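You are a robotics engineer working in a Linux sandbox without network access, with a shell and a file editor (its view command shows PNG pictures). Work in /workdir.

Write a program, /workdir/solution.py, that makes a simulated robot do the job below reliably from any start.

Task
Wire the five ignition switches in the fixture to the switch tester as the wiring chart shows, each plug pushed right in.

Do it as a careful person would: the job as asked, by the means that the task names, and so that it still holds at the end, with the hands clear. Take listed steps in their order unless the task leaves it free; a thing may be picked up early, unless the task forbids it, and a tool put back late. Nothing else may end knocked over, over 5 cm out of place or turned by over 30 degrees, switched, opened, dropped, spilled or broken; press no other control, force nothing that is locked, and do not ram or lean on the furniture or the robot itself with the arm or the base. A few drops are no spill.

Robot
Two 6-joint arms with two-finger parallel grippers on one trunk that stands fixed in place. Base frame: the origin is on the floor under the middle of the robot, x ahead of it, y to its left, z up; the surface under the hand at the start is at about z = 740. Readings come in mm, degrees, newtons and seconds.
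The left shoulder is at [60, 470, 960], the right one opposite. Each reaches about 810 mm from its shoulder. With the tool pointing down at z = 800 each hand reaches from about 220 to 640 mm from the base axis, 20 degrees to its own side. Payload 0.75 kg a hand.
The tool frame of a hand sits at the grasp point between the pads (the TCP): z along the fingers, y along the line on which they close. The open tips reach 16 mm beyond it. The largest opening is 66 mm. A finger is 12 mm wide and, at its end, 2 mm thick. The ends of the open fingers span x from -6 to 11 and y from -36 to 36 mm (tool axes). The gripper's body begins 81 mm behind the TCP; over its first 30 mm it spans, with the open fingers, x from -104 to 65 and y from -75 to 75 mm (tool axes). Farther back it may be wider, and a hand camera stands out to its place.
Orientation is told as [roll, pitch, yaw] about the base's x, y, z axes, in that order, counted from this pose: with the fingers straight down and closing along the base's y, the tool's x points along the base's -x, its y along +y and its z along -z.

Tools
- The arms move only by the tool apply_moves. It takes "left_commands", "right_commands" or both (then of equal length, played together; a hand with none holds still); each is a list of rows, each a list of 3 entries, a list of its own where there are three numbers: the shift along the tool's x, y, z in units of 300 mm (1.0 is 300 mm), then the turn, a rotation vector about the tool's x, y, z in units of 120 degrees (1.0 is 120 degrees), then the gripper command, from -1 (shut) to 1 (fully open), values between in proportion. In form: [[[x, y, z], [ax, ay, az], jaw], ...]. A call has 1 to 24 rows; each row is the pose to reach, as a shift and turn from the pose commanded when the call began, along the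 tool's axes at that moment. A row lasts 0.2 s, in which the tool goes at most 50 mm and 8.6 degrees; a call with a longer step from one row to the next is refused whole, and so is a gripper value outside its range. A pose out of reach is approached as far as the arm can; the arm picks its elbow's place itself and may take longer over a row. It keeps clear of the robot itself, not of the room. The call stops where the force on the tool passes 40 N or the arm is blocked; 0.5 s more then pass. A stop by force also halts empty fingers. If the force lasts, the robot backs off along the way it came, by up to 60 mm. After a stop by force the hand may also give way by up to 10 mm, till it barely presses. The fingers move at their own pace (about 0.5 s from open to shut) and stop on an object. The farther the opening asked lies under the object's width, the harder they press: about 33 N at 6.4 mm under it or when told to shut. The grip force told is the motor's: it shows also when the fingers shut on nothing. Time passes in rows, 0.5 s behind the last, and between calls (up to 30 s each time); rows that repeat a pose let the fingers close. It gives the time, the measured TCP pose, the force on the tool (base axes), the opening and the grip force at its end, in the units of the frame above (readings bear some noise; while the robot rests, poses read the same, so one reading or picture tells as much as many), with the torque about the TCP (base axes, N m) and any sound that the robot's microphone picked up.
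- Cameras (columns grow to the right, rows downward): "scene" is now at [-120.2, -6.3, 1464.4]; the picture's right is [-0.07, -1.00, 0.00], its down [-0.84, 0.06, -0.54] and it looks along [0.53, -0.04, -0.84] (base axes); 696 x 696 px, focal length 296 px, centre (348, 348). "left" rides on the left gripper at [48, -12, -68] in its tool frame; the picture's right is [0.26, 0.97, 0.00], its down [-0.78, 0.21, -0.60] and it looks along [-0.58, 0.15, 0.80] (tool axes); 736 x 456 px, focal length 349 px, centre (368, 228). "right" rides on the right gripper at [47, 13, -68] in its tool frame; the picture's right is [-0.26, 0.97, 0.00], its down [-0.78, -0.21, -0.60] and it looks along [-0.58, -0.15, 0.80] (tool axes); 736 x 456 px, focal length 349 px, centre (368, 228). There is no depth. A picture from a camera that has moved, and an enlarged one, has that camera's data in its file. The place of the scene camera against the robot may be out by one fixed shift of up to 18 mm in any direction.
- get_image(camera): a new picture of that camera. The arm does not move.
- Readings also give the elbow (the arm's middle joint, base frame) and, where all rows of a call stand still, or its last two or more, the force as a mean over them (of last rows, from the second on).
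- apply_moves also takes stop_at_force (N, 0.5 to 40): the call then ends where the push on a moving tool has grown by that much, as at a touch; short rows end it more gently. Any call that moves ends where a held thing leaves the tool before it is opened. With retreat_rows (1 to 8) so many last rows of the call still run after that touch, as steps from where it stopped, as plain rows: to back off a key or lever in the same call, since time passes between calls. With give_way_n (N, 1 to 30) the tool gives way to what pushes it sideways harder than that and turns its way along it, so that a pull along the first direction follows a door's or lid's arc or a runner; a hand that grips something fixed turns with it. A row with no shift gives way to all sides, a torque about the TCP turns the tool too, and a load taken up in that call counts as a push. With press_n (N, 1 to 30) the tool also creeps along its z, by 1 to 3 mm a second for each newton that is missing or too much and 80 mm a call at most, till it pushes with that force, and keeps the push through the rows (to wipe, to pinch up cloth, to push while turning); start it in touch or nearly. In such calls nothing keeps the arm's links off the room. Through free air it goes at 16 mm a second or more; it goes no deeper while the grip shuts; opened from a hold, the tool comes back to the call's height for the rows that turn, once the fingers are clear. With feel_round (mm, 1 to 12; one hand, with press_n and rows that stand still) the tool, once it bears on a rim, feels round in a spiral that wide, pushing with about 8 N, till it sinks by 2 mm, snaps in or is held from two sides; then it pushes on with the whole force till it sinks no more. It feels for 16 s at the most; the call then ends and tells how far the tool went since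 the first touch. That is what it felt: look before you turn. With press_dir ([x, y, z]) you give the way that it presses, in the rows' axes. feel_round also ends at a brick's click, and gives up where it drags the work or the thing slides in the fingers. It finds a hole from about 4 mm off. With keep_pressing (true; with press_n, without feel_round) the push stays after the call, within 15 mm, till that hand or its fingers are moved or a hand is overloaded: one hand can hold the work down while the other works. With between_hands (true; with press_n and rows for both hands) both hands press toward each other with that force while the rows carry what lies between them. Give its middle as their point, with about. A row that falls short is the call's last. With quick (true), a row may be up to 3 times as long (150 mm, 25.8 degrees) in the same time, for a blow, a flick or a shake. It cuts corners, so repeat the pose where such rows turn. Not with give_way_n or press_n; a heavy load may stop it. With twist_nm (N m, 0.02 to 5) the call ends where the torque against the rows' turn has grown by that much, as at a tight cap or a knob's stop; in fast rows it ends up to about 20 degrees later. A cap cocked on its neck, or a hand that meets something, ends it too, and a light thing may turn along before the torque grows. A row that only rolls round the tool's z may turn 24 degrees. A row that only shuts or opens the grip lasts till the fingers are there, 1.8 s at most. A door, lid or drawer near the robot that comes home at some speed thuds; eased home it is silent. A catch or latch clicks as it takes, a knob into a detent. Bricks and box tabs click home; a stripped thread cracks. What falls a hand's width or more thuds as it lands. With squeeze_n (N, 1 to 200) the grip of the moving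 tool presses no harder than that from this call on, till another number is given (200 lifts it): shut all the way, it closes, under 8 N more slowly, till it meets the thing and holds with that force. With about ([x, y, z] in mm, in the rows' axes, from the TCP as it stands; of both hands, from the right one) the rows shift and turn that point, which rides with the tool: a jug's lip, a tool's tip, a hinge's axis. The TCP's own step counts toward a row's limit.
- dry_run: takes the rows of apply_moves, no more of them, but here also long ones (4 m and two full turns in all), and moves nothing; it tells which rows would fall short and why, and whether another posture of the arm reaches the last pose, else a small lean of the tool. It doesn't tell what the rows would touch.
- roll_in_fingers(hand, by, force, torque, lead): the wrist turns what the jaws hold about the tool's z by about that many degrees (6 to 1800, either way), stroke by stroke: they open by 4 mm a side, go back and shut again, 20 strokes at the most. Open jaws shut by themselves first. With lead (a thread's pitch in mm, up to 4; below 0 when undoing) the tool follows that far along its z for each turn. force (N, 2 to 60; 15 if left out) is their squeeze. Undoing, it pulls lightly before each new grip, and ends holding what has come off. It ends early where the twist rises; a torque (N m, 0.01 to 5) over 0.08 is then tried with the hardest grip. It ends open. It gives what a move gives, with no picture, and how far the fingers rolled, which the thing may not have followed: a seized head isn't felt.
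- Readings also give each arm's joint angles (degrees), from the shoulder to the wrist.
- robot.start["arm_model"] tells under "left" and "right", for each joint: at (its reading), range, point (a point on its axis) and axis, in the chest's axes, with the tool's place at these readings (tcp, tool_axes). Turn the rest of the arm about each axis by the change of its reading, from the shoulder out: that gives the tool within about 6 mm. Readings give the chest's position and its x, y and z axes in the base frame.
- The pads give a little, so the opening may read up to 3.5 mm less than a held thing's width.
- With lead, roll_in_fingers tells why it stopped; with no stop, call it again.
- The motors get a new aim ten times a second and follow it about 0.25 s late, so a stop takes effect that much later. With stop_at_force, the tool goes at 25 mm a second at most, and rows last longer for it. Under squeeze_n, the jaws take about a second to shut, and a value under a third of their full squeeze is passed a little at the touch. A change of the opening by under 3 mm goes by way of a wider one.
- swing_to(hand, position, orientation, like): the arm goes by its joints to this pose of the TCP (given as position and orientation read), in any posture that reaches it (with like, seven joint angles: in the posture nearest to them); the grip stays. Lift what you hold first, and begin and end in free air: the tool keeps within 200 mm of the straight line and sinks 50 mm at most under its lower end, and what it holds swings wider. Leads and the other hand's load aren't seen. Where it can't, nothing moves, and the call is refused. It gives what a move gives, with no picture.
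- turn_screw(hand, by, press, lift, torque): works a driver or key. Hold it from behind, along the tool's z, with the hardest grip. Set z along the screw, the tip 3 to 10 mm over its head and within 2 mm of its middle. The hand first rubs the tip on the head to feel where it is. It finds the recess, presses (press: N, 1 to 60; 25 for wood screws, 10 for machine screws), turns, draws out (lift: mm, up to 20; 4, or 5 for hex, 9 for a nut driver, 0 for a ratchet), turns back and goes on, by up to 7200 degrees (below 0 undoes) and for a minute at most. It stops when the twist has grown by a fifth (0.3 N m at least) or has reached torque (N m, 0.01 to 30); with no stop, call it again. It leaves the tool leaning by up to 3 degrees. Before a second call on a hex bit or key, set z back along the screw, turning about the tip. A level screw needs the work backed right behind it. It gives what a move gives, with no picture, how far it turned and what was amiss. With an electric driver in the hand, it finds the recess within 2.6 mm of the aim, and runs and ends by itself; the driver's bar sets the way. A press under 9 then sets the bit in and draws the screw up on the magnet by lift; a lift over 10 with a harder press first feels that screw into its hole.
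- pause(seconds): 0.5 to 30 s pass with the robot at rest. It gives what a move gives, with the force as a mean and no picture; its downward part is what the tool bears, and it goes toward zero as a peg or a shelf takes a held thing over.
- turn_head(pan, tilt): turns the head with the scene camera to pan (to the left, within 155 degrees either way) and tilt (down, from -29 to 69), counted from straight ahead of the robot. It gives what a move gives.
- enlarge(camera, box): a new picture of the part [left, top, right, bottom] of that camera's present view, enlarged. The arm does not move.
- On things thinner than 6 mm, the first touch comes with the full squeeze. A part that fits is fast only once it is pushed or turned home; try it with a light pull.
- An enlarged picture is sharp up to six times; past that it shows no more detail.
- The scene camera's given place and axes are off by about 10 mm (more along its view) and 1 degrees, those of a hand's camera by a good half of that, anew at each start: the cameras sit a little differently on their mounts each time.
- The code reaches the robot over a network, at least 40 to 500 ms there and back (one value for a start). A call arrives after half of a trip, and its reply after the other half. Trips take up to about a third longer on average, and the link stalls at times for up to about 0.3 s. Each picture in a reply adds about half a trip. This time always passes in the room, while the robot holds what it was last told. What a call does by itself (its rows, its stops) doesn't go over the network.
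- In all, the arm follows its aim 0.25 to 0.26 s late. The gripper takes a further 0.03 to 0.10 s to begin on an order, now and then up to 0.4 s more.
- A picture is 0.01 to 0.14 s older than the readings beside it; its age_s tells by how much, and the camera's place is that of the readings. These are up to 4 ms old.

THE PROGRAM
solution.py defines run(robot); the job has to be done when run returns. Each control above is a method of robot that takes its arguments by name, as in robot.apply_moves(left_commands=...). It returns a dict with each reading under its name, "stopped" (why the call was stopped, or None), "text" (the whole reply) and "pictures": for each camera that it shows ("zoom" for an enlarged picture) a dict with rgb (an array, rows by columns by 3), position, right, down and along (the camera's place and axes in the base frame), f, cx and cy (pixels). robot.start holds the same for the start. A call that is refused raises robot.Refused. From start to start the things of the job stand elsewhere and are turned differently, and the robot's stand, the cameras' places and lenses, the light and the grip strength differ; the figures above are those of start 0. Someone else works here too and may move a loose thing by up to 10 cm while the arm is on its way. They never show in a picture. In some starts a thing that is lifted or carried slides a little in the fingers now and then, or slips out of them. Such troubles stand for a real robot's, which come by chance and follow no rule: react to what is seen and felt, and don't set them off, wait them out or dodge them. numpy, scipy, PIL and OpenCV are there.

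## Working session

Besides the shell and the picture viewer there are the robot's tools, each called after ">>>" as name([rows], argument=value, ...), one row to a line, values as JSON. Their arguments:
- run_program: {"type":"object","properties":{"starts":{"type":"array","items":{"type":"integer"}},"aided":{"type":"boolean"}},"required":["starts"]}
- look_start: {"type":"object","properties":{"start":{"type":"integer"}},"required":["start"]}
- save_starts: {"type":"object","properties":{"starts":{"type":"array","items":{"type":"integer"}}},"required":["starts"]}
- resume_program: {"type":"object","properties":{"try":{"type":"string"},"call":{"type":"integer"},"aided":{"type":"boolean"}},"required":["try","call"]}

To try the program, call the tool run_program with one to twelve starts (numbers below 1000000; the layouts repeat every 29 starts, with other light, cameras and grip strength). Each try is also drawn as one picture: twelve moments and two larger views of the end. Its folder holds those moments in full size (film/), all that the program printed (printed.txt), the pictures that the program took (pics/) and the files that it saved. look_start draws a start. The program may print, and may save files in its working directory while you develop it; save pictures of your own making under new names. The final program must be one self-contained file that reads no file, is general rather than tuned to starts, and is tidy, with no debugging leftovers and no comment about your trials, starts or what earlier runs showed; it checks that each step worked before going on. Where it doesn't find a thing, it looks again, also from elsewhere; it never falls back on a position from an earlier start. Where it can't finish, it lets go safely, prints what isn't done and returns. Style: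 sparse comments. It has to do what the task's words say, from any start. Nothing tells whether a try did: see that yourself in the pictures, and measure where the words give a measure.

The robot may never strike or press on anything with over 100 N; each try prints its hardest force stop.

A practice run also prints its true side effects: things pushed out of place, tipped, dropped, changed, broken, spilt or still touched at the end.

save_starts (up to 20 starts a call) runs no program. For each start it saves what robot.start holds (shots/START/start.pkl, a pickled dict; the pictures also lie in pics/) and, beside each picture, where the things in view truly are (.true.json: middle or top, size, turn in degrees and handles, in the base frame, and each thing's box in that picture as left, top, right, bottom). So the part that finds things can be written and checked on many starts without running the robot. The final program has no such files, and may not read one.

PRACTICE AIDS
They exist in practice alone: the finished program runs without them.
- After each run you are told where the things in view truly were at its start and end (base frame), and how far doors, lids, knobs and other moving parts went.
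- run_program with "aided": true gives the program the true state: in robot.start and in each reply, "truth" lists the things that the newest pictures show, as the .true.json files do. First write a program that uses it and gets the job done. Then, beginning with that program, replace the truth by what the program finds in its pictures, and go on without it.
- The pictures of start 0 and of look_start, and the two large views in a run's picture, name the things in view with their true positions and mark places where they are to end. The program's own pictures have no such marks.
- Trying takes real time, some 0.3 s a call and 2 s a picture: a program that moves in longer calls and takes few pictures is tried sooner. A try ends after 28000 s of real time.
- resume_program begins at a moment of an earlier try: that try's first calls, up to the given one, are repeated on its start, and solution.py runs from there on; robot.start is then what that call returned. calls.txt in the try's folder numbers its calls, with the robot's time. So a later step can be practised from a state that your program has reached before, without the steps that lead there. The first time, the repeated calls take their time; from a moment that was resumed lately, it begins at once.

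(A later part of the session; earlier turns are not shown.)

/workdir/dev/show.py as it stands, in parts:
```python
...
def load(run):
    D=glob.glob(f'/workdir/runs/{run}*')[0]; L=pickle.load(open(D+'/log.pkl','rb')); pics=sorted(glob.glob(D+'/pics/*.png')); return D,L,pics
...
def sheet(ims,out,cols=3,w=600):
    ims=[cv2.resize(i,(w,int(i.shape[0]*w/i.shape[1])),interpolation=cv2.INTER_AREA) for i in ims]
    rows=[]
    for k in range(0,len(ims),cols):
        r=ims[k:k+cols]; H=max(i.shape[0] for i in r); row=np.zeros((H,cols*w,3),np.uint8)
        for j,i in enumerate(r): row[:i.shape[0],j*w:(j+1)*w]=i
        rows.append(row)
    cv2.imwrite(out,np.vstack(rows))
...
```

```bash
cd /workdir/runs && grep -v -E "depth|face" 012_start0/log.txt | cut -c1-170 | head -230
```

```text
[18] white 0 [443.8 319.1 746.4] 84
[19]   lying 0.88 69 [-2.4 -1.5  0.8] [2.3 0.3 4.7]
[20]   lying 0.98 68 [ 0.3 -1.4  1.1] [-3.4 -0.2 -0.7]
[20]   grasp 1.0 14 0 0 -6 err [-0.6  1.9 -2.5] [-3.8  1.7  2.6]
[20]   down 15.6 err [ 0.4  1.4 -1.4] [-7.  4.  6.]
[21]   held 38 [ 4.1  0.4 -3. ] [ 0.2 -2.4 -0.6] gap 11.9
[22]   sight True [-37.3   2.8  69.8] -> [-37.9   2.9  69.4]
[23]   held 50 [ 1.6 -0.1 -1.8] [-0.   1.3  0.2] gap 11.8
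[24]   sight True [-22.9   2.2  -3.6] -> [-22.9   2.3  -3.5]
[24]   aim [-15.2  -2.    0.5]
[24]   aim [-14.7  -0.9  -0.1]
[24]   push 2 [-8.9 -0.6 -1.6] [-19.6  15.2  10.1] []
[25]   held 52 [ 1.5 -0.1 -1.7] [-0.1  1.   0.6] gap 11.8
[26]   sight True [-19.7   4.8  -0.8] -> [-19.7   4.6  -0.9]
[26]   aim [-16.8   0.3  -1. ]
[26]   aim [-13.4  -0.3   0.8]
[26]   push 2 [-2.4 -0.2  0.6] [-15.1  13.3   6.8] ['heard: snap']
[26]   more [-0.8 -0.2  0.9] [-19.8  17.1   9.5] ['heard: snap']
[30]   weak yellow 0.85 [ 442.2 -347.6  746.4]
[30] white 1 [ 443.  -262.9  746.4] -92
[31]   lying 0.90 60 [-0.2  0.4  0.3] [ 1.7 -1.6  1.8]
[32]   lying 0.90 61 [0.4 1.3 0.9] [-0.9  0.5 -0.2]
[32]   grasp 0.0 23 0 0 0 err [-0.2  0.1 -1.8] [-5.4 -3.5  3.6]
[32]   down 14.6 err [-0.6  1.3  2.4] [-2.4 -0.6 10. ]
[33]   held 28 [ 3.2 -0.  -3.2] [-0.2  1.5 -0.3] gap 11.9
[34]   sight True [-34.9  -3.4  72.3] -> [-34.9  -3.8  72.1]
[35]   held 46 [ 2.8  0.  -3. ] [ 0.1  1.4 -0.4] gap 11.9
[36]   sight True [-22.6  -3.4  -1.6] -> [-22.6  -3.2  -1.6]
[36]   aim [-16.5  -0.1  -0.9]
[36]   push 2 [-1.8  0.4 -0.4] [-14.2  -9.7   7.9] ['heard: snap']
[36]   more [-0.7  0.7 -0.2] [-16.1 -11.5   8.9] ['heard: snap']
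[40] yellow 1 [ 443.8 -347.2  746.4] -96
[41]   lying 0.98 62 [ 1.2 -0.6 -0.2] [2.3 1.  1.5]
[42]   lying 1.00 64 [-0.   1.4  0.7] [-1.7  0.1  0. ]
[42]   grasp 0.0 28 0 0 0 err [-0.3 -0.3 -0.6] [-4.9 -1.5  2.1]
[42]   down 14.8 err [0.5 0.4 0.4] [-0.2 -0.8  6.5]
[43]   held 50 [-0.5 -0.1  0.1] [ 0.3 -0.1  0. ] gap 11.7
[44]   sight True [-37.5   0.2  68.3] -> [-37.3   0.1  68.5]
[45]   held 52 [-1.   0.   0.4] [ 0.3 -0.5 -0.3] gap 11.7
[46]   sight True [-20.3  -3.5  -3.4] -> [-20.1  -3.3  -3.4]
[46]   aim [-15.8  -0.7  -1.5]
[46]   aim [-13.2   0.6   0.5]
[46]   push 2 [-4.5  0.7 -0.4] [-17.3 -14.3   7.8] []
[46]   push 9 [-0.2  1.2 -1. ] [-27.8 -24.4  13.9] ['heard: snap']
   !! call 106 t 216.6 stopped in row 2 (right hand): the force on the tool passed its limit at 40 N (the readings are from after the stop); the commanded pose is now the
[48] PRESS [('yellow', 1)]
[49]   sight True [-38.3  -4.4  64.6] -> [-38.4  -4.4  64.6]
[50]   sight True [-0.8 -0.9 18.9] -> [-0.5 -0.9 18.9]
[51]   held 52 [ 0.8 -0.   1.4] [ 0.5 -1.7 -1. ] gap 11.6
[51]   push 2 [-0.3 -0.  -0.1] [-13.7 -11.4   5.4] []
[51]   push 9 [ 0.2  0.3 -0.8] [-21.4 -19.1   9.5] []
   !! call 121 t 241.2 stopped in row 5 (right hand): the force on the tool passed its limit at 40 N (the readings are from after the stop); the commanded pose is now the
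   !! call 122 t 242.8 None ['heard: pop']
[52]   held 52 [-0.4  0.   2.1] [ 0.3 -5.3  0.3] gap 11.5
[53]   sight True [-22.   -0.8   2.4] -> [-12.    3.1   2.9]
[53]   aim [-15.9   1.    0.4]
[53]   aim [-14.2  -0.3   0.5]
[53]   push 2 [-5.9  1.2 -0.4] [-20.2 -16.8   9. ] []
[53]   push 9 [-0.9  2.1 -1.1] [-23.6 -19.9   9.7] ['heard: snap']
[53]   more [ 1.   3.1 -1.5] [-23.  -18.8   9. ] ['heard: snap']
[55] PRESS [('yellow', 1)]
[56]   sight True [-38.1  -5.6  62.3] -> [-37.7  -5.4  62.7]
[57]   sight True [-2.1  1.5 21.4] -> [-2.5  1.3 21.2]
[58]   held 56 [ 0.6 -0.  -0.5] [ 0.2 -4.6 -0.2] gap 11.9
[58]   push 2 [-0.7 -0.   0.2] [-12.1 -12.7   4.8] []
[58]   push 9 [-0.3  0.6 -0.6] [-15.2 -12.8   9.9] []
[58]   push 15 [ 2.9  2.1 -1.3] [-22.9 -19.9   9.7] []
[58]   push 21 [ 6.5  3.8 -1.6] [-23.5 -18.2   9.6] []
   !! call 148 t 281.1 None ['heard: pop']
[59]   held 58 [-0.1  0.   0. ] [ 0.3 -7.8  0.1] gap 11.9
[60]   sight True [-21.3  -1.5   2.8] -> [-21.5  -2.8   2.4]
[60]   aim [-16.8  -0.4  -0.2]
[60]   push 2 [-3.8  0.7 -0.1] [-16.7 -15.6   5.8] []
[60]   push 9 [ 4.7  2.6 -0.8] [-24.4 -22.8  10.7] ['heard: snap']
[60]   more [ 4.6  2.5 -0.7] [-20.7 -16.8   6.9] ['heard: snap']
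[64] yellow 0 [478.6 205.9 746.4] 96
[65]   lying 1.00 58 [-0.1 -0.6  0.5] [-8.3  1.6  1.3]
[66]   lying 1.00 67 [-0.9 -1.4  1.5] [8.2 2.4 1.8]
[66]   grasp 3.1 11 0 0 -18 err [ 0.5  1.3 -1.6] [-5.4  4.5  2.4]
[66]   down 17.5 err [ 0.1  0.4 -1.5] [-7.3  8.   3.4]
[67]   held 54 [ 3.   0.1 -1.3] [-0.1 -5.9  0.5] gap 11.8
[68]   sight True [-34.9  -0.9  77.3] -> [-34.8  -0.8  77. ]
[69]   held 55 [ 2.  -0.  -0.6] [ 0.  -6.9  0.6] gap 11.8
[70]   sight True [-22.8   3.3   0.4] -> [-22.2   3.3   0.8]
[70]   aim [-18.    0.9  -1.4]
[70]   aim [-13.9   0.9  -0.6]
[70]   aim [-12.9  -1.    0. ]
[70]   push 2 [-8.3 -1.4 -3.5] [-20.5   7.9  10.1] []
[71]   held 60 [ 1.5 -0.1 -0. ] [ -0.2 -10.9   0.8] gap 11.8
[72]   sight True [-21.1   2.1   2.1] -> [-21.1   2.2   1.8]
[72]   aim [-17.   -0.3  -0.5]
[72]   push 2 [-8.3 -0.3 -2.4] [-19.1   8.5   9.3] []
[73]   held 62 [ 1.5 -0.   0. ] [ -0.1 -12.4   0.8] gap 11.8
[74]   sight True [-20.2   1.9  -2.4] -> [-20.5   1.6  -2.1]
[74]   aim [-16.3  -1.1  -0.4]
[74]   aim [-11.8  -1.5   0.4]
[74]   aim [-13.   -1.   -0.4]
[74]   aim [-10.6  -1.4   0.4]
[74]   push 2 [-5.  -0.1  0.1] [-17.7   8.1  11.3] []
[74]   push 9 [-3.2 -0.4 -3. ] [-21.9  10.4  11.2] []
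[74]   push 15 [-2.3 -0.1 -4.8] [-25.4   8.7  12.5] []
[74]   push 21 [ 0.3  0.1 -7.9] [-32.6  13.3  14.4] []
[75]   held 64 [-0.5 -0.1  1.3] [  0.1 -18.1  -0.4] gap 11.9
[75]   put down [420.  240.  747.9] 70
[75] TROUBLE the yellow plug lies badly in the fingers
[79] yellow 0 [425.  239.2 746.4] 60
[80]   lying 0.98 59 [-0.3  0.   0.8] [-1.8  4.4  3. ]
[81]   lying 1.00 60 [ 0.3  1.  -1.1] [-0.4 -1.2 -0.5]
[81]   grasp 0.0 40 0 0 0 err [ 0.8  2.4 -1.7] [-1.6  1.2  2.4]
[81]   down 14.1 err [1.2 1.1 0.9] [-7.4  4.7 10.6]
[82]   held 54 [-1.3  0.1 -0.4] [-0.1 -1.1  0.7] gap 11.7
[83]   sight True [-35.5  -1.2  74.8] -> [-35.3  -1.4  74.9]
[84]   held 58 [-2.3 -0.1  0.3] [-0.  -2.4  0.7] gap 11.7
[85]   sight True [-24.8   2.5  -0.4] -> [-24.3   2.5  -0.6]
[85]   aim [-17.3   0.6  -1.8]
[85]   aim [-12.8  -1.4  -0.1]
[85]   aim [-12.2  -0.4  -0.3]
[85]   push 2 [-8.5 -0.4 -4.8] [-22.2   9.9  11.6] []
[86]   held 60 [-2.8 -0.1  0.3] [-0.2 -8.8  0.7] gap 11.7
[87]   sight True [-19.8   1.7  -1.8] -> [-20.    1.9  -1.7]
[87]   aim [-16.5   1.4  -0.3]
[87]   aim [-14.5   0.7   0. ]
[87]   push 2 [-4.3  0.1  0.5] [-18.1   7.9   8.9] []
[87]   push 9 [-0.1  0.   0.1] [-21.2   8.4  13.6] ['heard: snap']
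[87]   more [-0.   0.1  0. ] [-27.   11.9  15.5] ['heard: snap']
[91] red 1 [ 391.6 -193.5  746.4] -72
[92]   lying 1.00 64 [ 1.3 -1.6 -0.6] [0.5 0.3 2. ]
[93]   lying 1.00 64 [-0.2  1.   0.8] [-0.5  1.  -0.4]
[93]   grasp 0.0 52 0 0 0 err [ 1.2 -0.2 -3.1] [-4.6 -4.3  3.1]
[93]   down 15.1 err [0.8 0.6 0.5] [-4.5 -7.1  7.2]
[94]   held 49 [-1.1 -0.1  0. ] [ 0.2 -0.4  0.4] gap 11.8
[95]   sight True [-36.3  -1.2  71.3] -> [-36.5  -1.3  71.6]
[96]   held 52 [-1.  -0.1 -0. ] [ 0.9 -0.5 -0.1] gap 11.8
[97]   sight True [-20.1  -1.9  -2.4] -> [-19.9  -1.7  -2.9]
[97]   aim [-15.9   1.6  -0.8]
[97]   aim [-14.5   0.2  -0.6]
[97]   push 2 [-4.7  0.4 -0.8] [-16.  -14.4   7.7] []
[97]   push 9 [ 0.2  0.6 -0.9] [-20.7 -15.2  11. ] ['heard: snap']
[97]   more [ 0.3  0.6 -1.1] [-25.2 -18.9  13.7] ['heard: snap']
[101] red 0 [372.5 318.  746.4] 76
[102]   lying 0.98 64 [ 1.1  3.4 -3.6] [-0.9 -2.2  0.4]
[103]   lying 1.00 59 [-0.4 -2.8  2.5] [-0.1  2.   0.5]
[103]   grasp 0.0 46 0 0 0 err [-0.1 -0.4 -0.6] [-4.3  2.8  3.3]
[103]   down 15.0 err [ 0.1 -1.3  1.8] [-0.5 -2.4  9.4]
[104]   held 52 [-1.7  0.   0. ] [-0.2  2.1 -0.5] gap 11.5
[105]   sight True [-37.2   0.7  72.5] -> [-36.6   0.9  72.7]
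[106]   held 53 [-2.2 -0.   0.4] [-0.9  0.8 -0.5] gap 11.5
[107]   sight True [-21.5   0.4  -0.2] -> [-21.6   0.5  -0.1]
[107]   aim [-17.3   0.3  -1. ]
[107]   aim [-13.9  -0.5  -0.5]
[107]   push 2 [-4.8  0.5 -0.5] [-16.5   5.9   8.8] []
[107]   push 9 [-0.5  0.3 -1.1] [-24.6   8.4  13.9] ['heard: snap']
[107]   more [-0.3  0.2 -1.3] [-26.1   9.   14.4] ['heard: snap']
[109] PRESS [('red', 0)]
[110]   sight True [-38.4  -1.1  72.3] -> [-38.2  -0.9  72.2]
[111]   sight True [-0.4  0.5 22.6] -> [-0.3  0.6 22.8]
[112]   held 54 [ 1.6 -0.1  1.3] [-0.1 -1.3  0.9] gap 12.0
[112]   push 2 [-1.5 -0.   0.7] [-11.1   4.2   6.9] []
[112]   push 9 [-0.5  0.2 -0.3] [-18.7   6.6  15.2] []
[112]   push 15 [ 0.3  0.7 -3.4] [-27.7  10.2  18. ] []
[112]   push 21 [ 1.6  1.1 -5.6] [-29.9   9.8  19.9] []
   !! call 314 t 545.1 None ['heard: pop']
[113]   held 52 [0.1 0.1 2.8] [-0.5 -4.7 -0.8] gap 11.9
[114]   sight True [-26.1   1.4   0.2] -> [-25.3   1.2   0.3]
[114]   aim [-18.   -1.5  -1.2]
[114]   aim [-14.8   0.5  -0.6]
[114]   push 2 [-8.1  0.1 -2.5] [-19.2   6.6   8.8] []
[115]   held 53 [-0.2 -0.   2.9] [-0.8 -6.   0.1] gap 11.9
[116]   sight True [-21.2   0.8   2.9] -> [-21.3   1.    2.8]
[116]   aim [-16.5   0.6  -1. ]
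[116]   aim [-14.8   0.1   0.2]
[116]   push 2 [-4.6 -0.  -0.2] [-17.4   5.9   9.9] []
[116]   push 9 [-0.1  0.1 -1.2] [-25.    8.8  15.6] ['heard: snap']
[116]   more [ 0.4  0.1 -2.2] [-27.2   8.5  17. ] ['heard: snap']
[118] PRESS [('red', 0)]
[119]   sight True [-36.4   0.   66.6] -> [-36.2  -0.2  66.6]
[120]   sight True [-0.4  2.8 21.8] -> [-0.4  3.5 21.9]
[121]   held 56 [-0.7 -0.1 -0.6] [-0.3 -2.8  1.2] gap 11.9
[121]   push 2 [-1.6  0.1  1. ] [-11.    4.1   8.2] []
[121]   push 9 [-0.5  0.5  0.1] [-23.1   8.   15.8] []
[121]   push 15 [ 0.6  1.  -2.3] [-29.    8.7  20.2] []
[121]   push 21 [ 3.6  1.5 -5.5] [-32.8  10.4  20.1] []
   !! call 347 t 586.4 None ['heard: pop']
[122]   held 56 [-4.4 -0.   1.6] [-0.9 -8.3  0.1] gap 11.8
[123]   sight True [-26.9  -0.2   3.9] -> [-22.9   0.2   4. ]
[123]   aim [-17.8  -0.2  -2.3]
[123]   aim [-15.3  -0.5  -1.8]
[123]   aim [-13.3   1.   -0.3]
[123]   aim [-12.1  -0.5   0.1]
[123]   push 2 [-2.1 -0.2  0.1] [-16.    5.    8.8] ['heard: snap']
[123]   more [-1.9 -0.1 -0. ] [-20.6   6.2  12.5] ['heard: snap']
[127] blue 0 [267.5 255.8 746.4] 104
[128]   lying 1.00 66 [-0.8 -1.7 -0.2] [-1.8  2.3  3.7]
[129]   lying 1.00 64 [0.  0.1 0.5] [ 0.7 -0.1  0.2]
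[129]   grasp 0.0 103 0 0 0 err [-0.4 -1.3 -0.8] [-2.1  1.8  3.6]
[129]   down 15.0 err [ 0.5 -0.4  0.6] [ 1.9 -0.1  9.4]
[130]   held 54 [-1.4  0.   0.2] [-0.   0.5 -0.5] gap 11.5
[131]   sight True [-38.5   3.1  67.1] -> [-38.6   3.3  67. ]
[132]   held 48 [-1.3  0.1  0.2] [-0.1 -0.   0. ] gap 11.5
[133]   sight True [-22.    1.4  -2.6] -> [-21.9   1.2  -2.4]
[133]   aim [-16.8  -0.3  -2.3]
[133]   aim [-13.5   0.7  -1.1]
[133]   aim [-13.2   1.   -0.7]
[133]   aim [-12.5   0.   -1. ]
[133]   push 2 [-7.9 -0.6 -2.4] [-18.6  12.4   9.3] []
[134]   held 52 [-2.  -0.   0.6] [-0.2 -1.2  0.2] gap 11.5
[135]   sight True [-19.    0.9  -0.8] -> [-19.    0.7  -0.7]
[135]   aim [-16.6  -0.2  -0.7]
[135]   push 2 [-8.5 -1.1 -3.1] [-17.9  12.9   9. ] []
[136]   held 54 [-2.6 -0.1  0.7] [-0.3 -4.8  0.2] gap 11.5
[137]   sight True [-20.5   1.7   2.4] -> [-20.6   1.9   2.3]
[137]   aim [-17.   -0.6  -1.5]
[137]   aim [-14.7  -1.5   0.2]
[137]   aim [-12.3  -0.9   0.9]
[137]   aim [-12.3  -0.3   0.1]
[137]   push 2 [-9.8 -2.9 -3.6] [-17.6   9.3   5.5] []
[138]   held 55 [-2.6 -0.1  0.8] [-0.  -4.3  0.2] gap 11.5
[139]   sight True [-19.    1.3  -1.9] -> [-19.1   1.2  -1.7]
[139]   aim [-15.2  -1.6  -0.1]
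[139]   aim [-14.2  -1.8   0.1]
[139]   aim [-12.8   2.   -0.6]
[139]   aim [-12.3   1.6  -0.3]
[139]   push 2 [-4.8  0.1  0.4] [-18.7  12.5   8.4] []
[139]   push 9 [-0.7 -0.4 -0.1] [-24.2  16.1  12.1] ['heard: snap']
[139]   more [-0.5 -0.5 -0.4] [-26.   15.7  15.7] ['heard: snap']
[141] PRESS [('blue', 0)]
[142]   sight True [-35.8   1.8  68.7] -> [-35.8   1.9  68.4]
[143]   sight True [-3.6 -0.4 22.3] -> [-3.6 -0.5 22.7]
[144]   held 54 [-0.2 -0.1  1.6] [-0.3 -1.4  0.8] gap 11.8
[144]   push 2 [-1.2 -0.   0.7] [-13.2  10.9   8.5] []
```

```bash
cd /workdir/runs && grep -E "depth|face|PRESS|TROUBLE|END|!!|more|^\[[0-9]*\] [a-z]" 012_start0/log.txt | cut -c1-120 | head -220
```

```text
[15]   face 678 356 [0.2 0.  0. ] 0.0
[16]   face 805 448 [0.1 0.  0. ] 0.0
[18] white 0 [443.8 319.1 746.4] 84
[26]   more [-0.8 -0.2  0.9] [-19.8  17.1   9.5] ['heard: snap']
[27]   face 631 356 [ 0.2 -0.1  0. ] 0.0
[27]   depth white 1.00 68 [-0.2 -0.1  0. ] [ 8.5 -1.1  2. ]
[28]   face 806 448 [0.1 0.  0. ] 0.0
[30] white 1 [ 443.  -262.9  746.4] -92
[36]   more [-0.7  0.7 -0.2] [-16.1 -11.5   8.9] ['heard: snap']
[37]   face 613 356 [ 0.2 -0.   0. ] 0.1
[37]   depth white 1.00 74 [-0.2 -0.1  0. ] [ 0.5 -0.7  0.7]
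[38]   face 759 448 [0.1 0.  0. ] 0.0
[38]   depth white 0.97 68 [-0.3  0.2 -0. ] [-0.3 -0.2 -0.3]
[40] yellow 1 [ 443.8 -347.2  746.4] -96
   !! call 106 t 216.6 stopped in row 2 (right hand): the force on the tool passed its limit at 40 N (the readings are f
[47]   face 613 356 [ 0.2 -0.   0. ] 0.1
[47]   depth white 1.00 74 [-0.2 -0.1  0. ] [ 0.6 -0.8  0.6]
[48]   face 687 448 [0.1 0.  0. ] -0.0
[48]   depth yellow 1.00 45 [-1.  -0.1 -0. ] [ 3.4 -0.7 -1.5]
[48]   depth white 0.95 68 [-0.2  0.1 -0. ] [-0.4  0.  -0.3]
[48] PRESS [('yellow', 1)]
   !! call 121 t 241.2 stopped in row 5 (right hand): the force on the tool passed its limit at 40 N (the readings are f
   !! call 122 t 242.8 None ['heard: pop']
[53]   more [ 1.   3.1 -1.5] [-23.  -18.8   9. ] ['heard: snap']
[54]   face 611 356 [ 0.2 -0.   0. ] 0.1
[54]   depth white 1.00 74 [-0.2 -0.1  0. ] [ 0.5 -0.8  0.6]
[55]   face 663 448 [-4.5 -2.   0. ] 2.1
[55]   depth yellow 0.99 49 [-1.6  0.1  0. ] [-1.4 -0.9 -3.8]
[55]   depth white 0.93 70 [-0.3  0.1 -0. ] [-0.5 -0.3 -0.1]
[55] PRESS [('yellow', 1)]
   !! call 148 t 281.1 None ['heard: pop']
[60]   more [ 4.6  2.5 -0.7] [-20.7 -16.8   6.9] ['heard: snap']
[61]   face 611 356 [ 0.2 -0.   0. ] 0.1
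[61]   depth white 1.00 74 [-0.3 -0.1  0. ] [ 0.4 -0.9  0.5]
[62]   face 664 448 [-2.2  1.2  0. ] 0.6
[62]   depth yellow 1.00 55 [-0.3 -0.2  0. ] [ 0.9  0.9 -0.3]
[62]   depth white 0.95 70 [-0.3  0.1  0. ] [-0.5 -0.4 -0.1]
[64] yellow 0 [478.6 205.9 746.4] 96
[75] TROUBLE the yellow plug lies badly in the fingers
[76]   face 613 356 [ 0.2 -0.1  0. ] 0.1
[76]   depth white 1.00 76 [-0.4  0.   0. ] [ 0.3 -1.4 -0. ]
[77]   face 664 448 [-2.2  1.2  0. ] 0.6
[77]   depth yellow 1.00 53 [-0.2 -0.2 -0. ] [ 1.4  1.2 -0.3]
[77]   depth white 0.95 70 [-0.4  0.1  0. ] [-0.2 -0.7 -0.1]
[79] yellow 0 [425.  239.2 746.4] 60
[87]   more [-0.   0.1  0. ] [-27.   11.9  15.5] ['heard: snap']
[88]   face 569 356 [ 0.3 -0.1  0. ] 0.1
[88]   depth yellow 1.00 78 [-0.4 -0.1  0. ] [-0.8 -1.3 -0.3]
[88]   depth white 1.00 76 [-0.4  0.1  0. ] [ 0.1 -1.2 -0.2]
[89]   face 664 448 [-2.2  1.2  0. ] 0.6
[89]   depth yellow 1.00 54 [-0.3 -0.3 -0. ] [ 1.5  1.1 -0.2]
[89]   depth white 0.94 70 [-0.4  0.1  0. ] [-0.4 -0.8 -0. ]
[91] red 1 [ 391.6 -193.5  746.4] -72
[97]   more [ 0.3  0.6 -1.1] [-25.2 -18.9  13.7] ['heard: snap']
[98]   face 547 356 [ 0.3 -0.1  0. ] 0.1
[98]   depth yellow 1.00 76 [-0.3 -0.1  0. ] [-0.8 -1.3 -0.3]
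[98]   depth white 1.00 76 [-0.4  0.1  0. ] [ 0.1 -1.2 -0.4]
[99]   face 618 448 [-2.1  1.2  0. ] 0.6
[99]   depth red 0.96 68 [-0.4 -0.1 -0. ] [-4.6  0.3 -1.4]
[99]   depth yellow 1.00 52 [-0.2 -0.2 -0. ] [ 1.8  0.7 -0.1]
[99]   depth white 0.95 70 [-0.5  0.   0. ] [-0.3 -0.9  0.1]
[101] red 0 [372.5 318.  746.4] 76
[107]   more [-0.3  0.2 -1.3] [-26.1   9.   14.4] ['heard: snap']
[108]   face 507 356 [ 0.3 -0.1  0. ] 0.0
[108]   depth red 0.99 76 [-1.4 -0.2 -0. ] [11.7 -3.5 -0.1]
[108]   depth yellow 1.00 78 [-0.4  0.   0. ] [-0.9 -1.3 -0.4]
[108]   depth white 1.00 76 [-0.4  0.2  0. ] [ 0.1 -1.3 -0.5]
[109]   face 592 448 [-2.1  1.2  0. ] 0.6
[109]   depth red 0.96 67 [-0.4 -0.   0. ] [-3.9  0.3 -1.2]
[109]   depth yellow 1.00 52 [-0.2 -0.3 -0. ] [ 1.4  0.9 -0.1]
[109]   depth white 0.96 70 [-0.5  0.1  0. ] [-0.2 -0.9  0.1]
[109] PRESS [('red', 0)]
   !! call 314 t 545.1 None ['heard: pop']
[116]   more [ 0.4  0.1 -2.2] [-27.2   8.5  17. ] ['heard: snap']
[117]   face 484 356 [-0.1 -0.2  0. ] 0.2
[117]   depth red 0.98 78 [-1.5 -0.4 -0.1] [ 5.5 -3.6  0. ]
[117]   depth yellow 1.00 78 [-0.4  0.   0. ] [-0.8 -1.5 -0.6]
[117]   depth white 1.00 76 [-0.4  0.2  0. ] [ 0.1 -1.3 -0.7]
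[118]   face 592 448 [-2.1  1.2  0. ] 0.6
[118]   depth red 0.96 68 [-0.4 -0.1  0. ] [-4.7  0.2 -1.4]
[118]   depth yellow 1.00 54 [-0.2 -0.3 -0. ] [ 1.2  0.6 -0.1]
[118]   depth white 0.95 70 [-0.5  0.1  0. ] [-0.1 -0.9  0.1]
[118] PRESS [('red', 0)]
   !! call 347 t 586.4 None ['heard: pop']
[123]   more [-1.9 -0.1 -0. ] [-20.6   6.2  12.5] ['heard: snap']
[124]   face 482 356 [-3.3 -1.1  0. ] 1.7
[124]   depth red 0.99 76 [-0.5  0.1  0. ] [ 5.5 -1.1 -0.7]
[124]   depth yellow 1.00 76 [-0.4  0.   0. ] [-0.4 -1.2 -0.4]
[124]   depth white 1.00 75 [-0.4  0.3  0. ] [ 1.1 -1.1 -0.7]
[125]   face 592 448 [-2.1  1.2  0. ] 0.6
[125]   depth red 0.97 68 [-0.4 -0.1  0. ] [-4.7  0.2 -1.4]
[125]   depth yellow 1.00 70 [-0.2 -0.  -0. ] [6.2 0.3 0.5]
[125]   depth white 0.95 70 [-0.5  0.1  0. ] [-0.1 -1.   0.1]
[127] blue 0 [267.5 255.8 746.4] 104
[139]   more [-0.5 -0.5 -0.4] [-26.   15.7  15.7] ['heard: snap']
[140]   face 434 356 [-3.3 -1.2  0. ] 1.7
[140]   depth red 0.98 77 [-0.5 -0.2  0. ] [ 5.4 -1.2  0.2]
[140]   depth yellow 1.00 76 [-0.4  0.   0. ] [-0.5 -1.4 -0.5]
[140]   depth blue 0.96 76 [-0.9 -0.1  0. ] [ 0.3 -2.5  0.1]
[140]   depth white 1.00 74 [-0.4  0.3  0. ] [ 1.  -1.1 -0.9]
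[141]   face 592 448 [-2.1  1.2  0. ] 0.6
[141]   depth red 0.96 68 [-0.4 -0.1  0. ] [-4.6  0.3 -1.4]
[141]   depth yellow 1.00 58 [-0.2 -0.5 -0.1] [-1.4  0.1 -0.5]
[141]   depth white 0.95 70 [-0.5  0.   0. ] [-0.2 -1.2  0.2]
[141] PRESS [('blue', 0)]
   !! call 426 t 691.9 stopped in row 6 (left hand): the force on the tool passed its limit at 40 N (the readings are fr
   !! call 427 t 693.6 None ['heard: pop']
[150]   more [-2.1 -0.2  0.6] [-20.2  13.5  11.1] ['heard: snap']
[151]   face 420 356 [-4.5 -0.5  0. ] 1.1
[151]   depth red 0.97 44 [-0.1 -0.2 -0.1] [35.6 -2.4  1.2]
[151]   depth yellow 1.00 76 [-0.4  0.1  0. ] [-0.4 -1.6 -0.6]
[151]   depth blue 0.96 48 [-0.9  0.   0. ] [17.6 -3.   1.3]
[151]   depth white 1.00 76 [-0.5  0.3  0. ] [ 0.2 -1.3 -0.9]
[152]   face 592 448 [-2.2  1.2  0. ] 0.6
[152]   depth red 0.97 67 [-0.3 -0.   0. ] [-4.2  0.1 -1.3]
[152]   depth yellow 1.00 52 [-0.1 -0.3 -0. ] [ 1.6  0.8 -0.1]
[152]   depth white 0.95 70 [-0.5  0.   0. ] [-0.2 -1.1  0.1]
[152] PRESS [('blue', 0)]
   !! call 463 t 737.2 stopped in row 7 (left hand): the force on the tool passed its limit at 40 N (the readings are fr
   !! call 464 t 738.9 None ['heard: pop']
[157]   more [-2.4 -0.9 -1.1] [-25.7  16.1  16.5] ['heard: snap']
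[158]   face 420 356 [-6.7  0.7  0. ] 0.1
[158]   depth red 0.98 77 [-0.4 -0.4 -0. ] [ 5.1 -1.1  0.9]
[158]   depth yellow 1.00 78 [-0.4  0.1  0. ] [-0.4 -1.4 -0.5]
[158]   depth blue 0.99 76 [-1.9 -0.5 -0. ] [-0.2 -4.4  0.9]
[158]   depth white 1.00 76 [-0.4  0.3  0. ] [ 0.1 -0.9 -0.9]
[159]   face 592 448 [-2.2  1.2  0. ] 0.6
[159]   depth red 0.97 67 [-0.3 -0.  -0. ] [-4.1  0.1 -1.3]
[159]   depth yellow 1.00 68 [-0.1 -0.  -0. ] [6.2 0.5 0.5]
[159]   depth white 0.95 70 [-0.5  0.1  0. ] [-0.1 -1.1  0.1]
[159] PRESS [('blue', 0)]
   !! call 487 t 769.8 stopped in row 7 (left hand): the force on the tool passed its limit at 40 N (the readings are fr
   !! call 488 t 771.5 None ['heard: pop']
[164]   more [-0.2 -0.8 -1.2] [-25.1  16.5  11.2] ['heard: snap']
[165]   face 419 356 [-9.1  2.1  0. ] -1.0
[165]   depth red 0.96 45 [-0.  -0.3 -0.2] [39.3 -2.7  1.6]
[165]   depth yellow 1.00 78 [-0.4  0.   0. ] [-1.2 -1.7 -0.6]
[165]   depth blue 0.97 76 [-1.3 -0.4 -0. ] [ 0.3 -3.2  0.8]
[165]   depth white 1.00 76 [-0.4  0.3  0. ] [-0.  -0.9 -1.1]
[166]   face 592 448 [-2.2  1.2  0. ] 0.6
[166]   depth red 0.96 71 [-0.3  0.2 -0. ] [-0.9 -0.  -0.6]
[166]   depth yellow 1.00 56 [-0.2 -0.5  0. ] [-1.1  0.4 -0.5]
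[166]   depth white 0.95 70 [-0.5  0.1  0. ] [-0.2 -1.1  0.1]
[166] PRESS [('blue', 0)]
   !! call 511 t 802.1 stopped in row 7 (left hand): the force on the tool passed its limit at 40 N (the readings are fr
   !! call 512 t 803.7 None ['heard: pop']
[172] TROUBLE the blue plug lies badly in the fingers
[173]   face 420 356 [-9.9  2.5  0. ] -1.4
[173]   depth red 0.97 46 [-0.2 -0.3 -0.2] [39.9 -2.1  1.7]
[173]   depth yellow 1.00 78 [-0.4  0.   0. ] [-0.8 -1.  -0.4]
[173]   depth white 1.00 76 [-0.4  0.3  0. ] [-0.5 -0.8 -1.2]
[174]   face 592 448 [-2.2  1.2  0. ] 0.6
[174]   depth red 0.97 67 [-0.3 -0.  -0. ] [-4.1  0.2 -1.3]
[174]   depth yellow 1.00 56 [-0.2 -0.5  0. ] [-1.   0.3 -0.5]
[174]   depth white 0.95 70 [-0.5  0.1  0. ] [-0.2 -1.   0.1]
[176] blue 1 [ 357.1 -295.9  746.4] -76
[182]   more [ 0.5 -0.2 -1.1] [-24.8 -11.5  14. ] ['heard: snap']
[183]   face 484 356 [-9.9  2.5  0. ] -1.4
[183]   depth red 0.95 77 [-0.3 -0.4 -0.1] [ 5.2 -0.8  1.3]
[183]   depth yellow 1.00 78 [-0.4  0.   0. ] [-0.8 -1.1 -0.4]
[183]   depth white 1.00 76 [-0.4  0.3  0. ] [-0.4 -0.7 -1.2]
[184]   face 549 448 [-2.1  1.2  0. ] 0.6
[184]   depth red 0.96 68 [-0.3 -0.  -0. ] [-4.3  0.3 -1.4]
[184]   depth yellow 1.00 55 [-0.1 -0.5 -0. ] [-0.9  0.8 -0.5]
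[184]   depth blue 0.95 66 [-0.3  0.1 -0. ] [-2.2  0.1 -0.7]
[184]   depth white 0.95 70 [-0.5  0.1  0. ] [-0.1 -1.   0.1]
[186] blue 0 [438.5 202.5 746.4] 60
[192]   more [ 0.   0.1 -0.4] [-24.6  14.7  15.3] ['heard: snap']
[193]   face 436 356 [-9.8  2.5  0. ] -1.4
[193]   depth red 0.98 78 [-0.3 -0.5 -0. ] [ 5.3 -0.8  1.3]
[193]   depth yellow 1.00 78 [-0.4  0.   0. ] [-0.8 -1.  -0.4]
[193]   depth blue 0.94 74 [-0.4 -0.1  0. ] [-0.5 -0.8  0.2]
[193]   depth white 1.00 76 [-0.4  0.3  0. ] [-0.4 -0.8 -1.2]
[194]   face 520 448 [-2.1  1.2  0. ] 0.6
[194]   depth red 0.95 67 [-0.4 -0.   0. ] [-4.9  0.1 -1.5]
[194]   depth yellow 1.00 56 [-0.1 -0.5  0. ] [-1.2  0.8 -0.6]
[194]   depth blue 0.96 68 [-0.3  0.1 -0. ] [-2.3  0.2 -0.6]
[194]   depth white 0.95 70 [-0.5  0.1  0. ] [-0.1 -1.1  0.1]
[196] green 0 [311.8 337.9 746.4] 84
[202]   more [ 1.9  0.6 -1.2] [-23.3  13.5  13.9] ['heard: snap']
[203]   face 371 356 [-9.9  2.4  0. ] -1.3
[203]   depth red 0.98 77 [-0.4 -0.4 -0. ] [ 5.4 -0.6  1.4]
[203]   depth yellow 1.00 78 [-0.5  0.   0. ] [-0.8 -1.1 -0.5]
[203]   depth green 1.00 73 [-0.3 -0.   0. ] [0.1 0.1 0. ]
[203]   depth blue 0.95 74 [-0.3 -0.1  0. ] [-0.5 -0.8  0.2]
[203]   depth white 1.00 76 [-0.4  0.3  0. ] [-0.4 -0.8 -1.2]
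[204]   face 520 448 [-2.1  1.2  0. ] 0.6
[204]   depth red 0.96 67 [-0.3 -0.  -0. ] [-4.3  0.3 -1.4]
[204]   depth yellow 1.00 58 [-0.1 -0.5  0. ] [-1.4  0.7 -0.6]
[204]   depth blue 0.97 67 [-0.3  0.1 -0. ] [-2.3  0.1 -0.6]
[204]   depth white 0.95 70 [-0.5  0.1  0. ] [-0.2 -1.1  0.1]
[206] green 1 [ 278.8 -203.2  746.4] -92
[212]   more [ 0.5  0.6 -1.2] [-22.7 -11.4  13.9] ['heard: snap']
[213]   face 355 356 [-9.8  2.5  0. ] -1.3
[213]   depth red 0.95 78 [-0.3 -0.4 -0.1] [ 5.3 -0.9  1.3]
[213]   depth yellow 1.00 78 [-0.5  0.   0. ] [-0.8 -1.1 -0.4]
[213]   depth green 1.00 75 [-0.3 -0.   0. ] [ 0.  -0.1 -0. ]
[213]   depth blue 0.95 74 [-0.3 -0.1  0. ] [-0.4 -0.6  0.2]
[213]   depth white 1.00 76 [-0.5  0.3  0. ] [-0.4 -0.7 -1.2]
[214]   face 474 448 [-2.1  1.2  0. ] 0.6
[214]   depth red 0.96 66 [-0.4 -0.  -0. ] [-4.4  0.2 -1.4]
[214]   depth yellow 1.00 56 [-0.1 -0.5 -0. ] [-1.1  1.  -0.6]
[214]   depth green 0.98 62 [-0.3  0.1 -0. ] [-1.9  0.6 -0.5]
[214]   depth blue 0.97 66 [-0.3  0.1 -0. ] [-2.5  0.3 -0.7]
[214]   depth white 0.96 70 [-0.5  0.1  0. ] [-0.3 -1.1  0.1]
[214] END []
```

```bash
cd /workdir && python -c "
import json
T=json.load(open('shots/0/pics/000_scene.true.json'))
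print(T.keys())
for x in T['things'][:4]: print(x)
print(T['things'][-1])"; ls runs/012_start0 runs/012_start0/film; grep -n -A14 "yellow right" runs/011_start4/log.txt | cut -c1-150 | tail -32
```

```text
dict_keys(['time_s', 'things'])
{'name': 'red lead', 'centre': [388.0, 70.0, 743.0], 'corners': [[393.0, -181.0, 746.0], [382.0, 321.0, 746.0], [382.0, 321.0, 746.0], [393.0, -181.0, 746.0]], 'top_z': 747.0, 'box': [216, 322, 390, 338]}
{'name': 'red plug', 'centre': [382.0, 342.0, 746.0], 'size': [13.0, 13.0, 46.0], 'yaw': -105.0, 'tilt': 90, 'foot_top_z': [740.0, 753.0], 'box': [199, 335, 216, 341]}
{'name': 'red plug', 'centre': [394.0, -202.0, 746.0], 'size': [13.0, 13.0, 46.0], 'yaw': -41.0, 'tilt': 90, 'foot_top_z': [740.0, 753.0], 'box': [390, 319, 406, 326]}
{'name': 'yellow lead', 'centre': [468.0, -81.0, 743.0], 'corners': [[491.0, 169.0, 746.0], [491.0, 169.0, 746.0], [444.0, -331.0, 746.0], [444.0, -331.0, 746.0]], 'top_z': 747.0, 'box': [272, 303, 437, 310]}
{'name': 'switch tester', 'centre': [588.0, -130.0, 797.0], 'size': [270.0, 90.0, 115.0], 'yaw': -90.0, 'tilt': 0, 'foot_top_z': [740.0, 855.0], 'box': [322, 237, 416, 289]}
runs/012_start0:
calls.txt
film
film.png
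log.pkl
log.txt
pics
printed.txt
solution.py

runs/012_start0/film:
00_0s.png
01_31s.png
02_94s.png
03_121s.png
04_188s.png
05_233s.png
06_329s.png
07_410s.png
08_575s.png
09_720s.png
10_938s.png
11_1005s.png
14:[25] yellow right [ 419.  -244.   746.5] -92
15-[26]   lying 1.00 64 [-0.8 -2.3 -3.4] [ 1.7 -0.8 -0.7]
16-[27]   lying 1.00 67 [0.4 1.5 1.5] [ 0.1 -0.1  0.1]
17-[27]   grasp cost 0.0 clear 41 [-0.  0.  0.] err [0.2 0.6 1.2] [ 2.1 -0.6  6.2]
18-[28]   held 1.00 50 [ 3.7 -0.3 12.5] [ 0.6 -0.9 -0.9] gap 12.1
19-[29]   sight True [-36.3   0.7  70. ] -> [-36.8   0.7  69.8]
20-[30]   held 1.00 43 [ 4.2 -0.1 11.3] [ 0.5  0.2 -1. ] gap 12.1
21-[31]   sight True [-19.2  -4.9  -2.3] -> [-20.1  -5.3  -2.5]
22-[31]   aim [-16.5   0.5  -0. ]
23-[31]   probe [-5.8  0.1 -0.9] [-11.6 -11.5   2.9]
24-[31]   push 12 [ 0.2  1.  -3.8] [-20.6 -18.    8.2] []
25-[31]   push 18 [ 2.1  1.3 -5.8] [-27.6 -22.4  11.8] ['heard: snap']
26-[33] blue left [397.5 355.5 746.5] 92
27-[34]   lying 1.00 66 [-0.2  2.7 -3.5] [-1.5  0.6  2.9]
28-[35]   lying 1.00 65 [-1.1  0.1  0.2] [ 0.4 -0.2  0.4]
```

```bash
cd /workdir/runs && for r in 012_start1 012_start12; do echo == $r; grep -E "PRESS|TROUBLE|END|NOTH|weak|!!|^\[[0-9]*\] [a-z]" $r/log.txt | cut -c1-110; done; for r in 012_start0 012_start1 012_start12; do grep -c "push 2" $r/log.txt;  grep -c "more" $r/log.txt; done
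```

```text
== 012_start1
[18] blue 0 [444.9 319.1 746.4] 88
[32] blue 1 [ 440.8 -210.4  746.4] -100
[42] white 0 [456.5 239.2 746.4] 68
[50] PRESS [('white', 0)]
   !! call 132 t 279.1 stopped in row 5 (left hand): the force on the tool passed its limit at 40 N (the readi
   !! call 133 t 280.9 None ['heard: pop']
[59] white 1 [ 355.6 -284.6  746.4] -96
[67] PRESS [('white', 1)]
   !! call 186 t 374.6 stopped in row 6 (right hand): the force on the tool passed its limit at 40 N (the read
   !! call 187 t 376.3 None ['heard: pop']
[76]   weak yellow 0.85 [379.6 112.5 746.4]
[76] yellow 1 [ 389.4 -429.   746.4] -96
   !! call 243 t 467.9 stopped in row 5 (right hand): the force on the tool passed its limit at 40 N (the read
[90] PRESS [('yellow', 1)]
   !! call 258 t 492.6 stopped in row 5 (right hand): the force on the tool passed its limit at 40 N (the read
   !! call 259 t 494.3 None ['heard: pop']
   !! call 268 t 505.4 stopped in row 2 (right hand): the force on the tool passed its limit at 40 N (the read
[99] yellow 0 [379.6 127.5 746.4] 88
[102] TROUBLE the yellow plug lies badly in the fingers
[106] yellow 0 [414.5 155.6 746.4] 60
[118] red 1 [ 418.6 -268.1  746.4] -76
[128] red 0 [386.  257.2 746.4] 80
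[138] green 1 [ 339.9 -372.4  746.4] -88
[150] green 0 [288.5 178.5 746.4] 88
[160] PRESS [('green', 0)]
   !! call 464 t 846.0 stopped in row 7 (left hand): the force on the tool passed its limit at 40 N (the readi
   !! call 465 t 847.8 None ['heard: pop']
[167] END []
== 012_start12
[18] white 0 [297.1 204.8 746.4] 84
[30] white 1 [ 409.6 -304.1  746.4] -72
[42] yellow 1 [ 442.2 -307.1  746.4] -88
[52]   weak blue 0.85 [408.1 336.8 746.4]
[52] yellow 0 [393.1 232.5 746.4] 100
[62] red 1 [ 390.5 -392.6  746.4] -92
[70] PRESS [('red', 1)]
   !! call 188 t 371.0 stopped in row 7 (right hand): the force on the tool passed its limit at 40 N (the read
   !! call 189 t 372.7 None ['heard: pop']
[79] red 0 [410.8 157.9 746.4] 84
[89] blue 0 [407.8 335.2 746.4] 80
[99] blue 1 [ 295.2 -253.9  746.4] -96
[109] green 1 [ 273.1 -356.6  746.4] -84
[119] green 0 [245.4 186.4 746.4] 84
   !! call 323 t 604.4 None ["left hand out of reach, approached as far as the arm can: row 3 (row 3: the arm 
[121] TROUBLE the left arm was stopped: out of reach
[125] green 0 [245.4 186.4 746.4] 84
   !! call 335 t 629.5 None ["left hand out of reach, approached as far as the arm can: row 3 (row 3: the arm 
[127] TROUBLE the left arm was stopped: out of reach
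[131] green 0 [245.4 186.4 746.4] 84
   !! call 347 t 655.3 None ["left hand out of reach, approached as far as the arm can: row 4 (row 4: the arm 
[133] TROUBLE the left arm was stopped: out of reach
[137] green 0 [245.4 186.4 746.4] 84
   !! call 359 t 680.2 None ["left hand out of reach, approached as far as the arm can: row 3 (row 3: the arm 
[139] TROUBLE the left arm was stopped: out of reach
[143] green 0 [245.4 186.4 746.4] 84
   !! call 371 t 706.1 None ["left hand out of reach, approached as far as the arm can: row 4 (row 4: the arm 
[145] TROUBLE the left arm was stopped: out of reach
[149] green 0 [245.4 186.4 746.4] 84
   !! call 383 t 732.1 None ["left hand out of reach, approached as far as the arm can: row 3 (row 3: the arm 
[151] TROUBLE the left arm was stopped: out of reach
[155] green 0 [245.4 186.4 746.4] 84
   !! call 395 t 757.6 None ["left hand out of reach, approached as far as the arm can: row 3 (row 3: the arm 
[157] TROUBLE the left arm was stopped: out of reach
[161] green 0 [245.4 186.4 746.4] 84
   !! call 407 t 781.1 None ["left hand out of reach, approached as far as the arm can: row 2 (row 2: the arm 
[163] TROUBLE the left arm was stopped: out of reach
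[167] green 0 [245.4 186.4 746.4] 84
   !! call 419 t 804.5 None ["left hand out of reach, approached as far as the arm can: row 4 (row 4: the arm 
[169] TROUBLE the left arm was stopped: out of reach
[173] green 0 [245.4 186.4 746.4] 84
   !! call 431 t 829.8 None ["left hand out of reach, approached as far as the arm can: row 4 (row 4: the arm 
[175] TROUBLE the left arm was stopped: out of reach
[179] green 0 [245.4 186.4 746.4] 84
   !! call 443 t 854.2 None ["left hand out of reach, approached as far as the arm can: row 3 (row 3: the arm 
[181] TROUBLE the left arm was stopped: out of reach
[185] green 0 [245.4 186.4 746.4] 84
   !! call 455 t 880.0 None ["left hand out of reach, approached as far as the arm can: row 4 (row 4: the arm 
[187] TROUBLE the left arm was stopped: out of reach
[191] green 0 [245.4 186.4 746.4] 84
   !! call 467 t 905.6 None ["left hand out of reach, approached as far as the arm can: row 4 (row 4: the arm 
[193] TROUBLE the left arm was stopped: out of reach
[197] green 0 [245.4 186.4 746.4] 84
   !! call 479 t 929.3 None ["left hand out of reach, approached as far as the arm can: row 3 (row 3: the arm 
[199] TROUBLE the left arm was stopped: out of reach
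[203] green 0 [245.4 186.4 746.4] 84
   !! call 491 t 953.5 None ["left hand out of reach, approached as far as the arm can: row 3 (row 3: the arm 
[205] TROUBLE the left arm was stopped: out of reach
[209] green 0 [245.4 186.4 746.4] 84
   !! call 503 t 979.5 None ["left hand out of reach, approached as far as the arm can: row 2 (row 2: the arm 
[211] TROUBLE the left arm was stopped: out of reach
[215] green 0 [245.4 186.4 746.4] 84
   !! call 515 t 1004.1 None ["left hand out of reach, approached as far as the arm can: row 4 (row 4: the arm
[217] TROUBLE the left arm was stopped: out of reach
[221] green 0 [245.4 186.4 746.4] 84
   !! call 527 t 1031.4 None ["left hand out of reach, approached as far as the arm can: row 4 (row 4: the arm
[223] TROUBLE the left arm was stopped: out of reach
[227] green 0 [245.4 186.4 746.4] 84
   !! call 539 t 1058.5 None ["left hand out of reach, approached as far as the arm can: row 2 (row 2: the arm
[229] TROUBLE the left arm was stopped: out of reach
[233] green 0 [245.4 186.4 746.4] 84
   !! call 551 t 1086.0 None ["left hand out of reach, approached as far as the arm can: row 2 (row 2: the arm
[235] TROUBLE the left arm was stopped: out of reach
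[235] END [('green', 0)]
42
17
26
12
13
10
```

```bash
cd /workdir/runs && grep -A6 "^\[119\] green" 012_start12/log.txt | cut -c1-600; cd ../dev; python - <<'EOF'
from show import *
np.set_printoptions(precision=1,suppress=True,linewidth=200)
D,L,pics=load('012_start12')
for name,a,k,r,n in L:
    if name=='call' and 316<=n<=325 and a=='apply_moves': print(n,len(k['left_commands']),r['left_position'],r['left_orientation'],r['left_joint angles'],r['left_elbow'])
import pickle
s=pickle.load(open('/workdir/shots/12/start.pkl','rb')); print(s['arm_model']['left']['range'])
EOF
```

```text
[119] green 0 [245.4 186.4 746.4] 84
[120]   lying 0.93 61 [-0.4 -0.4  0.1] [-0.6  0.5  5.1]
[121]   lying 1.00 62 [ 0.1 -0.2  0.1] [ 0.4 -0.4  0.2]
   !! call 323 t 604.4 None ["left hand out of reach, approached as far as the arm can: row 3 (row 3: the arm would meet the robot's body; short by 8.0 mm and 0.0 degrees)"]
[121] TROUBLE the left arm was stopped: out of reach
[122]   face 415 356 [ 0.2 -0.   0. ] 0.0
[122]   depth red 0.98 74 [-0.3 -0.1 -0. ] [ 6.3 -0.7  0.6]
319 20 [239.7, 132.9, 810.7] [1.3, -23.8, 85.7] [66.9, 33.8, 0.0, 93.8, -9.9, 74.5, 157.3] [144.4, 269.3, 1174.4]
321 4 [244.4, 166.9, 782.7] [1.2, -22.6, 91.7] [63.3, 32.9, 0.0, 102.2, -9.0, 66.3, 160.4] [154.8, 279.8, 1177.5]
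323 5 [243.2, 173.3, 772.8] [1.1, -23.3, 91.8] [63.2, 33.8, 0.0, 103.4, -9.5, 64.8, 160.9] [159.1, 274.4, 1176.7]
324 3 [242.6, 174.1, 771.1] [1.2, -23.5, 91.9] [63.2, 34.0, 0.0, 103.4, -9.4, 64.8, 161.0] [158.7, 277.8, 1171.4]
325 5 [196.8, 177.0, 893.5] [2.2, -24.1, 91.3] [68.6, 16.9, 0.0, 103.9, -6.0, 82.6, 162.4] [114.4, 337.8, 1229.6]
[[-175.0, 175.0], [-104.0, 70.0], [0.0, 0.0], [2.0, 178.0], [-175.0, 175.0], [-105.0, 126.0], [-175.0, 175.0]]
```

```bash
cd /workdir/dev && python - <<'EOF'
from show import *
D,L,pics=load('012_start0')
ims=[]
for n,box in ((108,(40,330,240,480)),(158,(380,280,580,430)),(193,(380,280,580,430))):
    im=cv2.imread(pics[n]); print(pics[n],im.shape); ims.append(cv2.resize(im[box[1]:box[3],box[0]:box[2]],(600,450),interpolation=cv2.INTER_CUBIC))
for n in (110,111,112,160,161,162):
    im=cv2.imread(pics[n])[::-1,::-1]; print(pics[n]); ims.append(im)
sheet(ims,'/workdir/view/a.png',3,600)
EOF
```

```text
/workdir/runs/012_start0/pics/338_zoom.png (696, 696, 3)
/workdir/runs/012_start0/pics/519_zoom.png (696, 696, 3)
/workdir/runs/012_start0/pics/630_zoom.png (696, 696, 3)
/workdir/runs/012_start0/pics/341_left.png
/workdir/runs/012_start0/pics/343_left.png
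/workdir/runs/012_start0/pics/346_zoom.png
/workdir/runs/012_start0/pics/522_left.png
/workdir/runs/012_start0/pics/525_left.png
/workdir/runs/012_start0/pics/528_zoom.png
```

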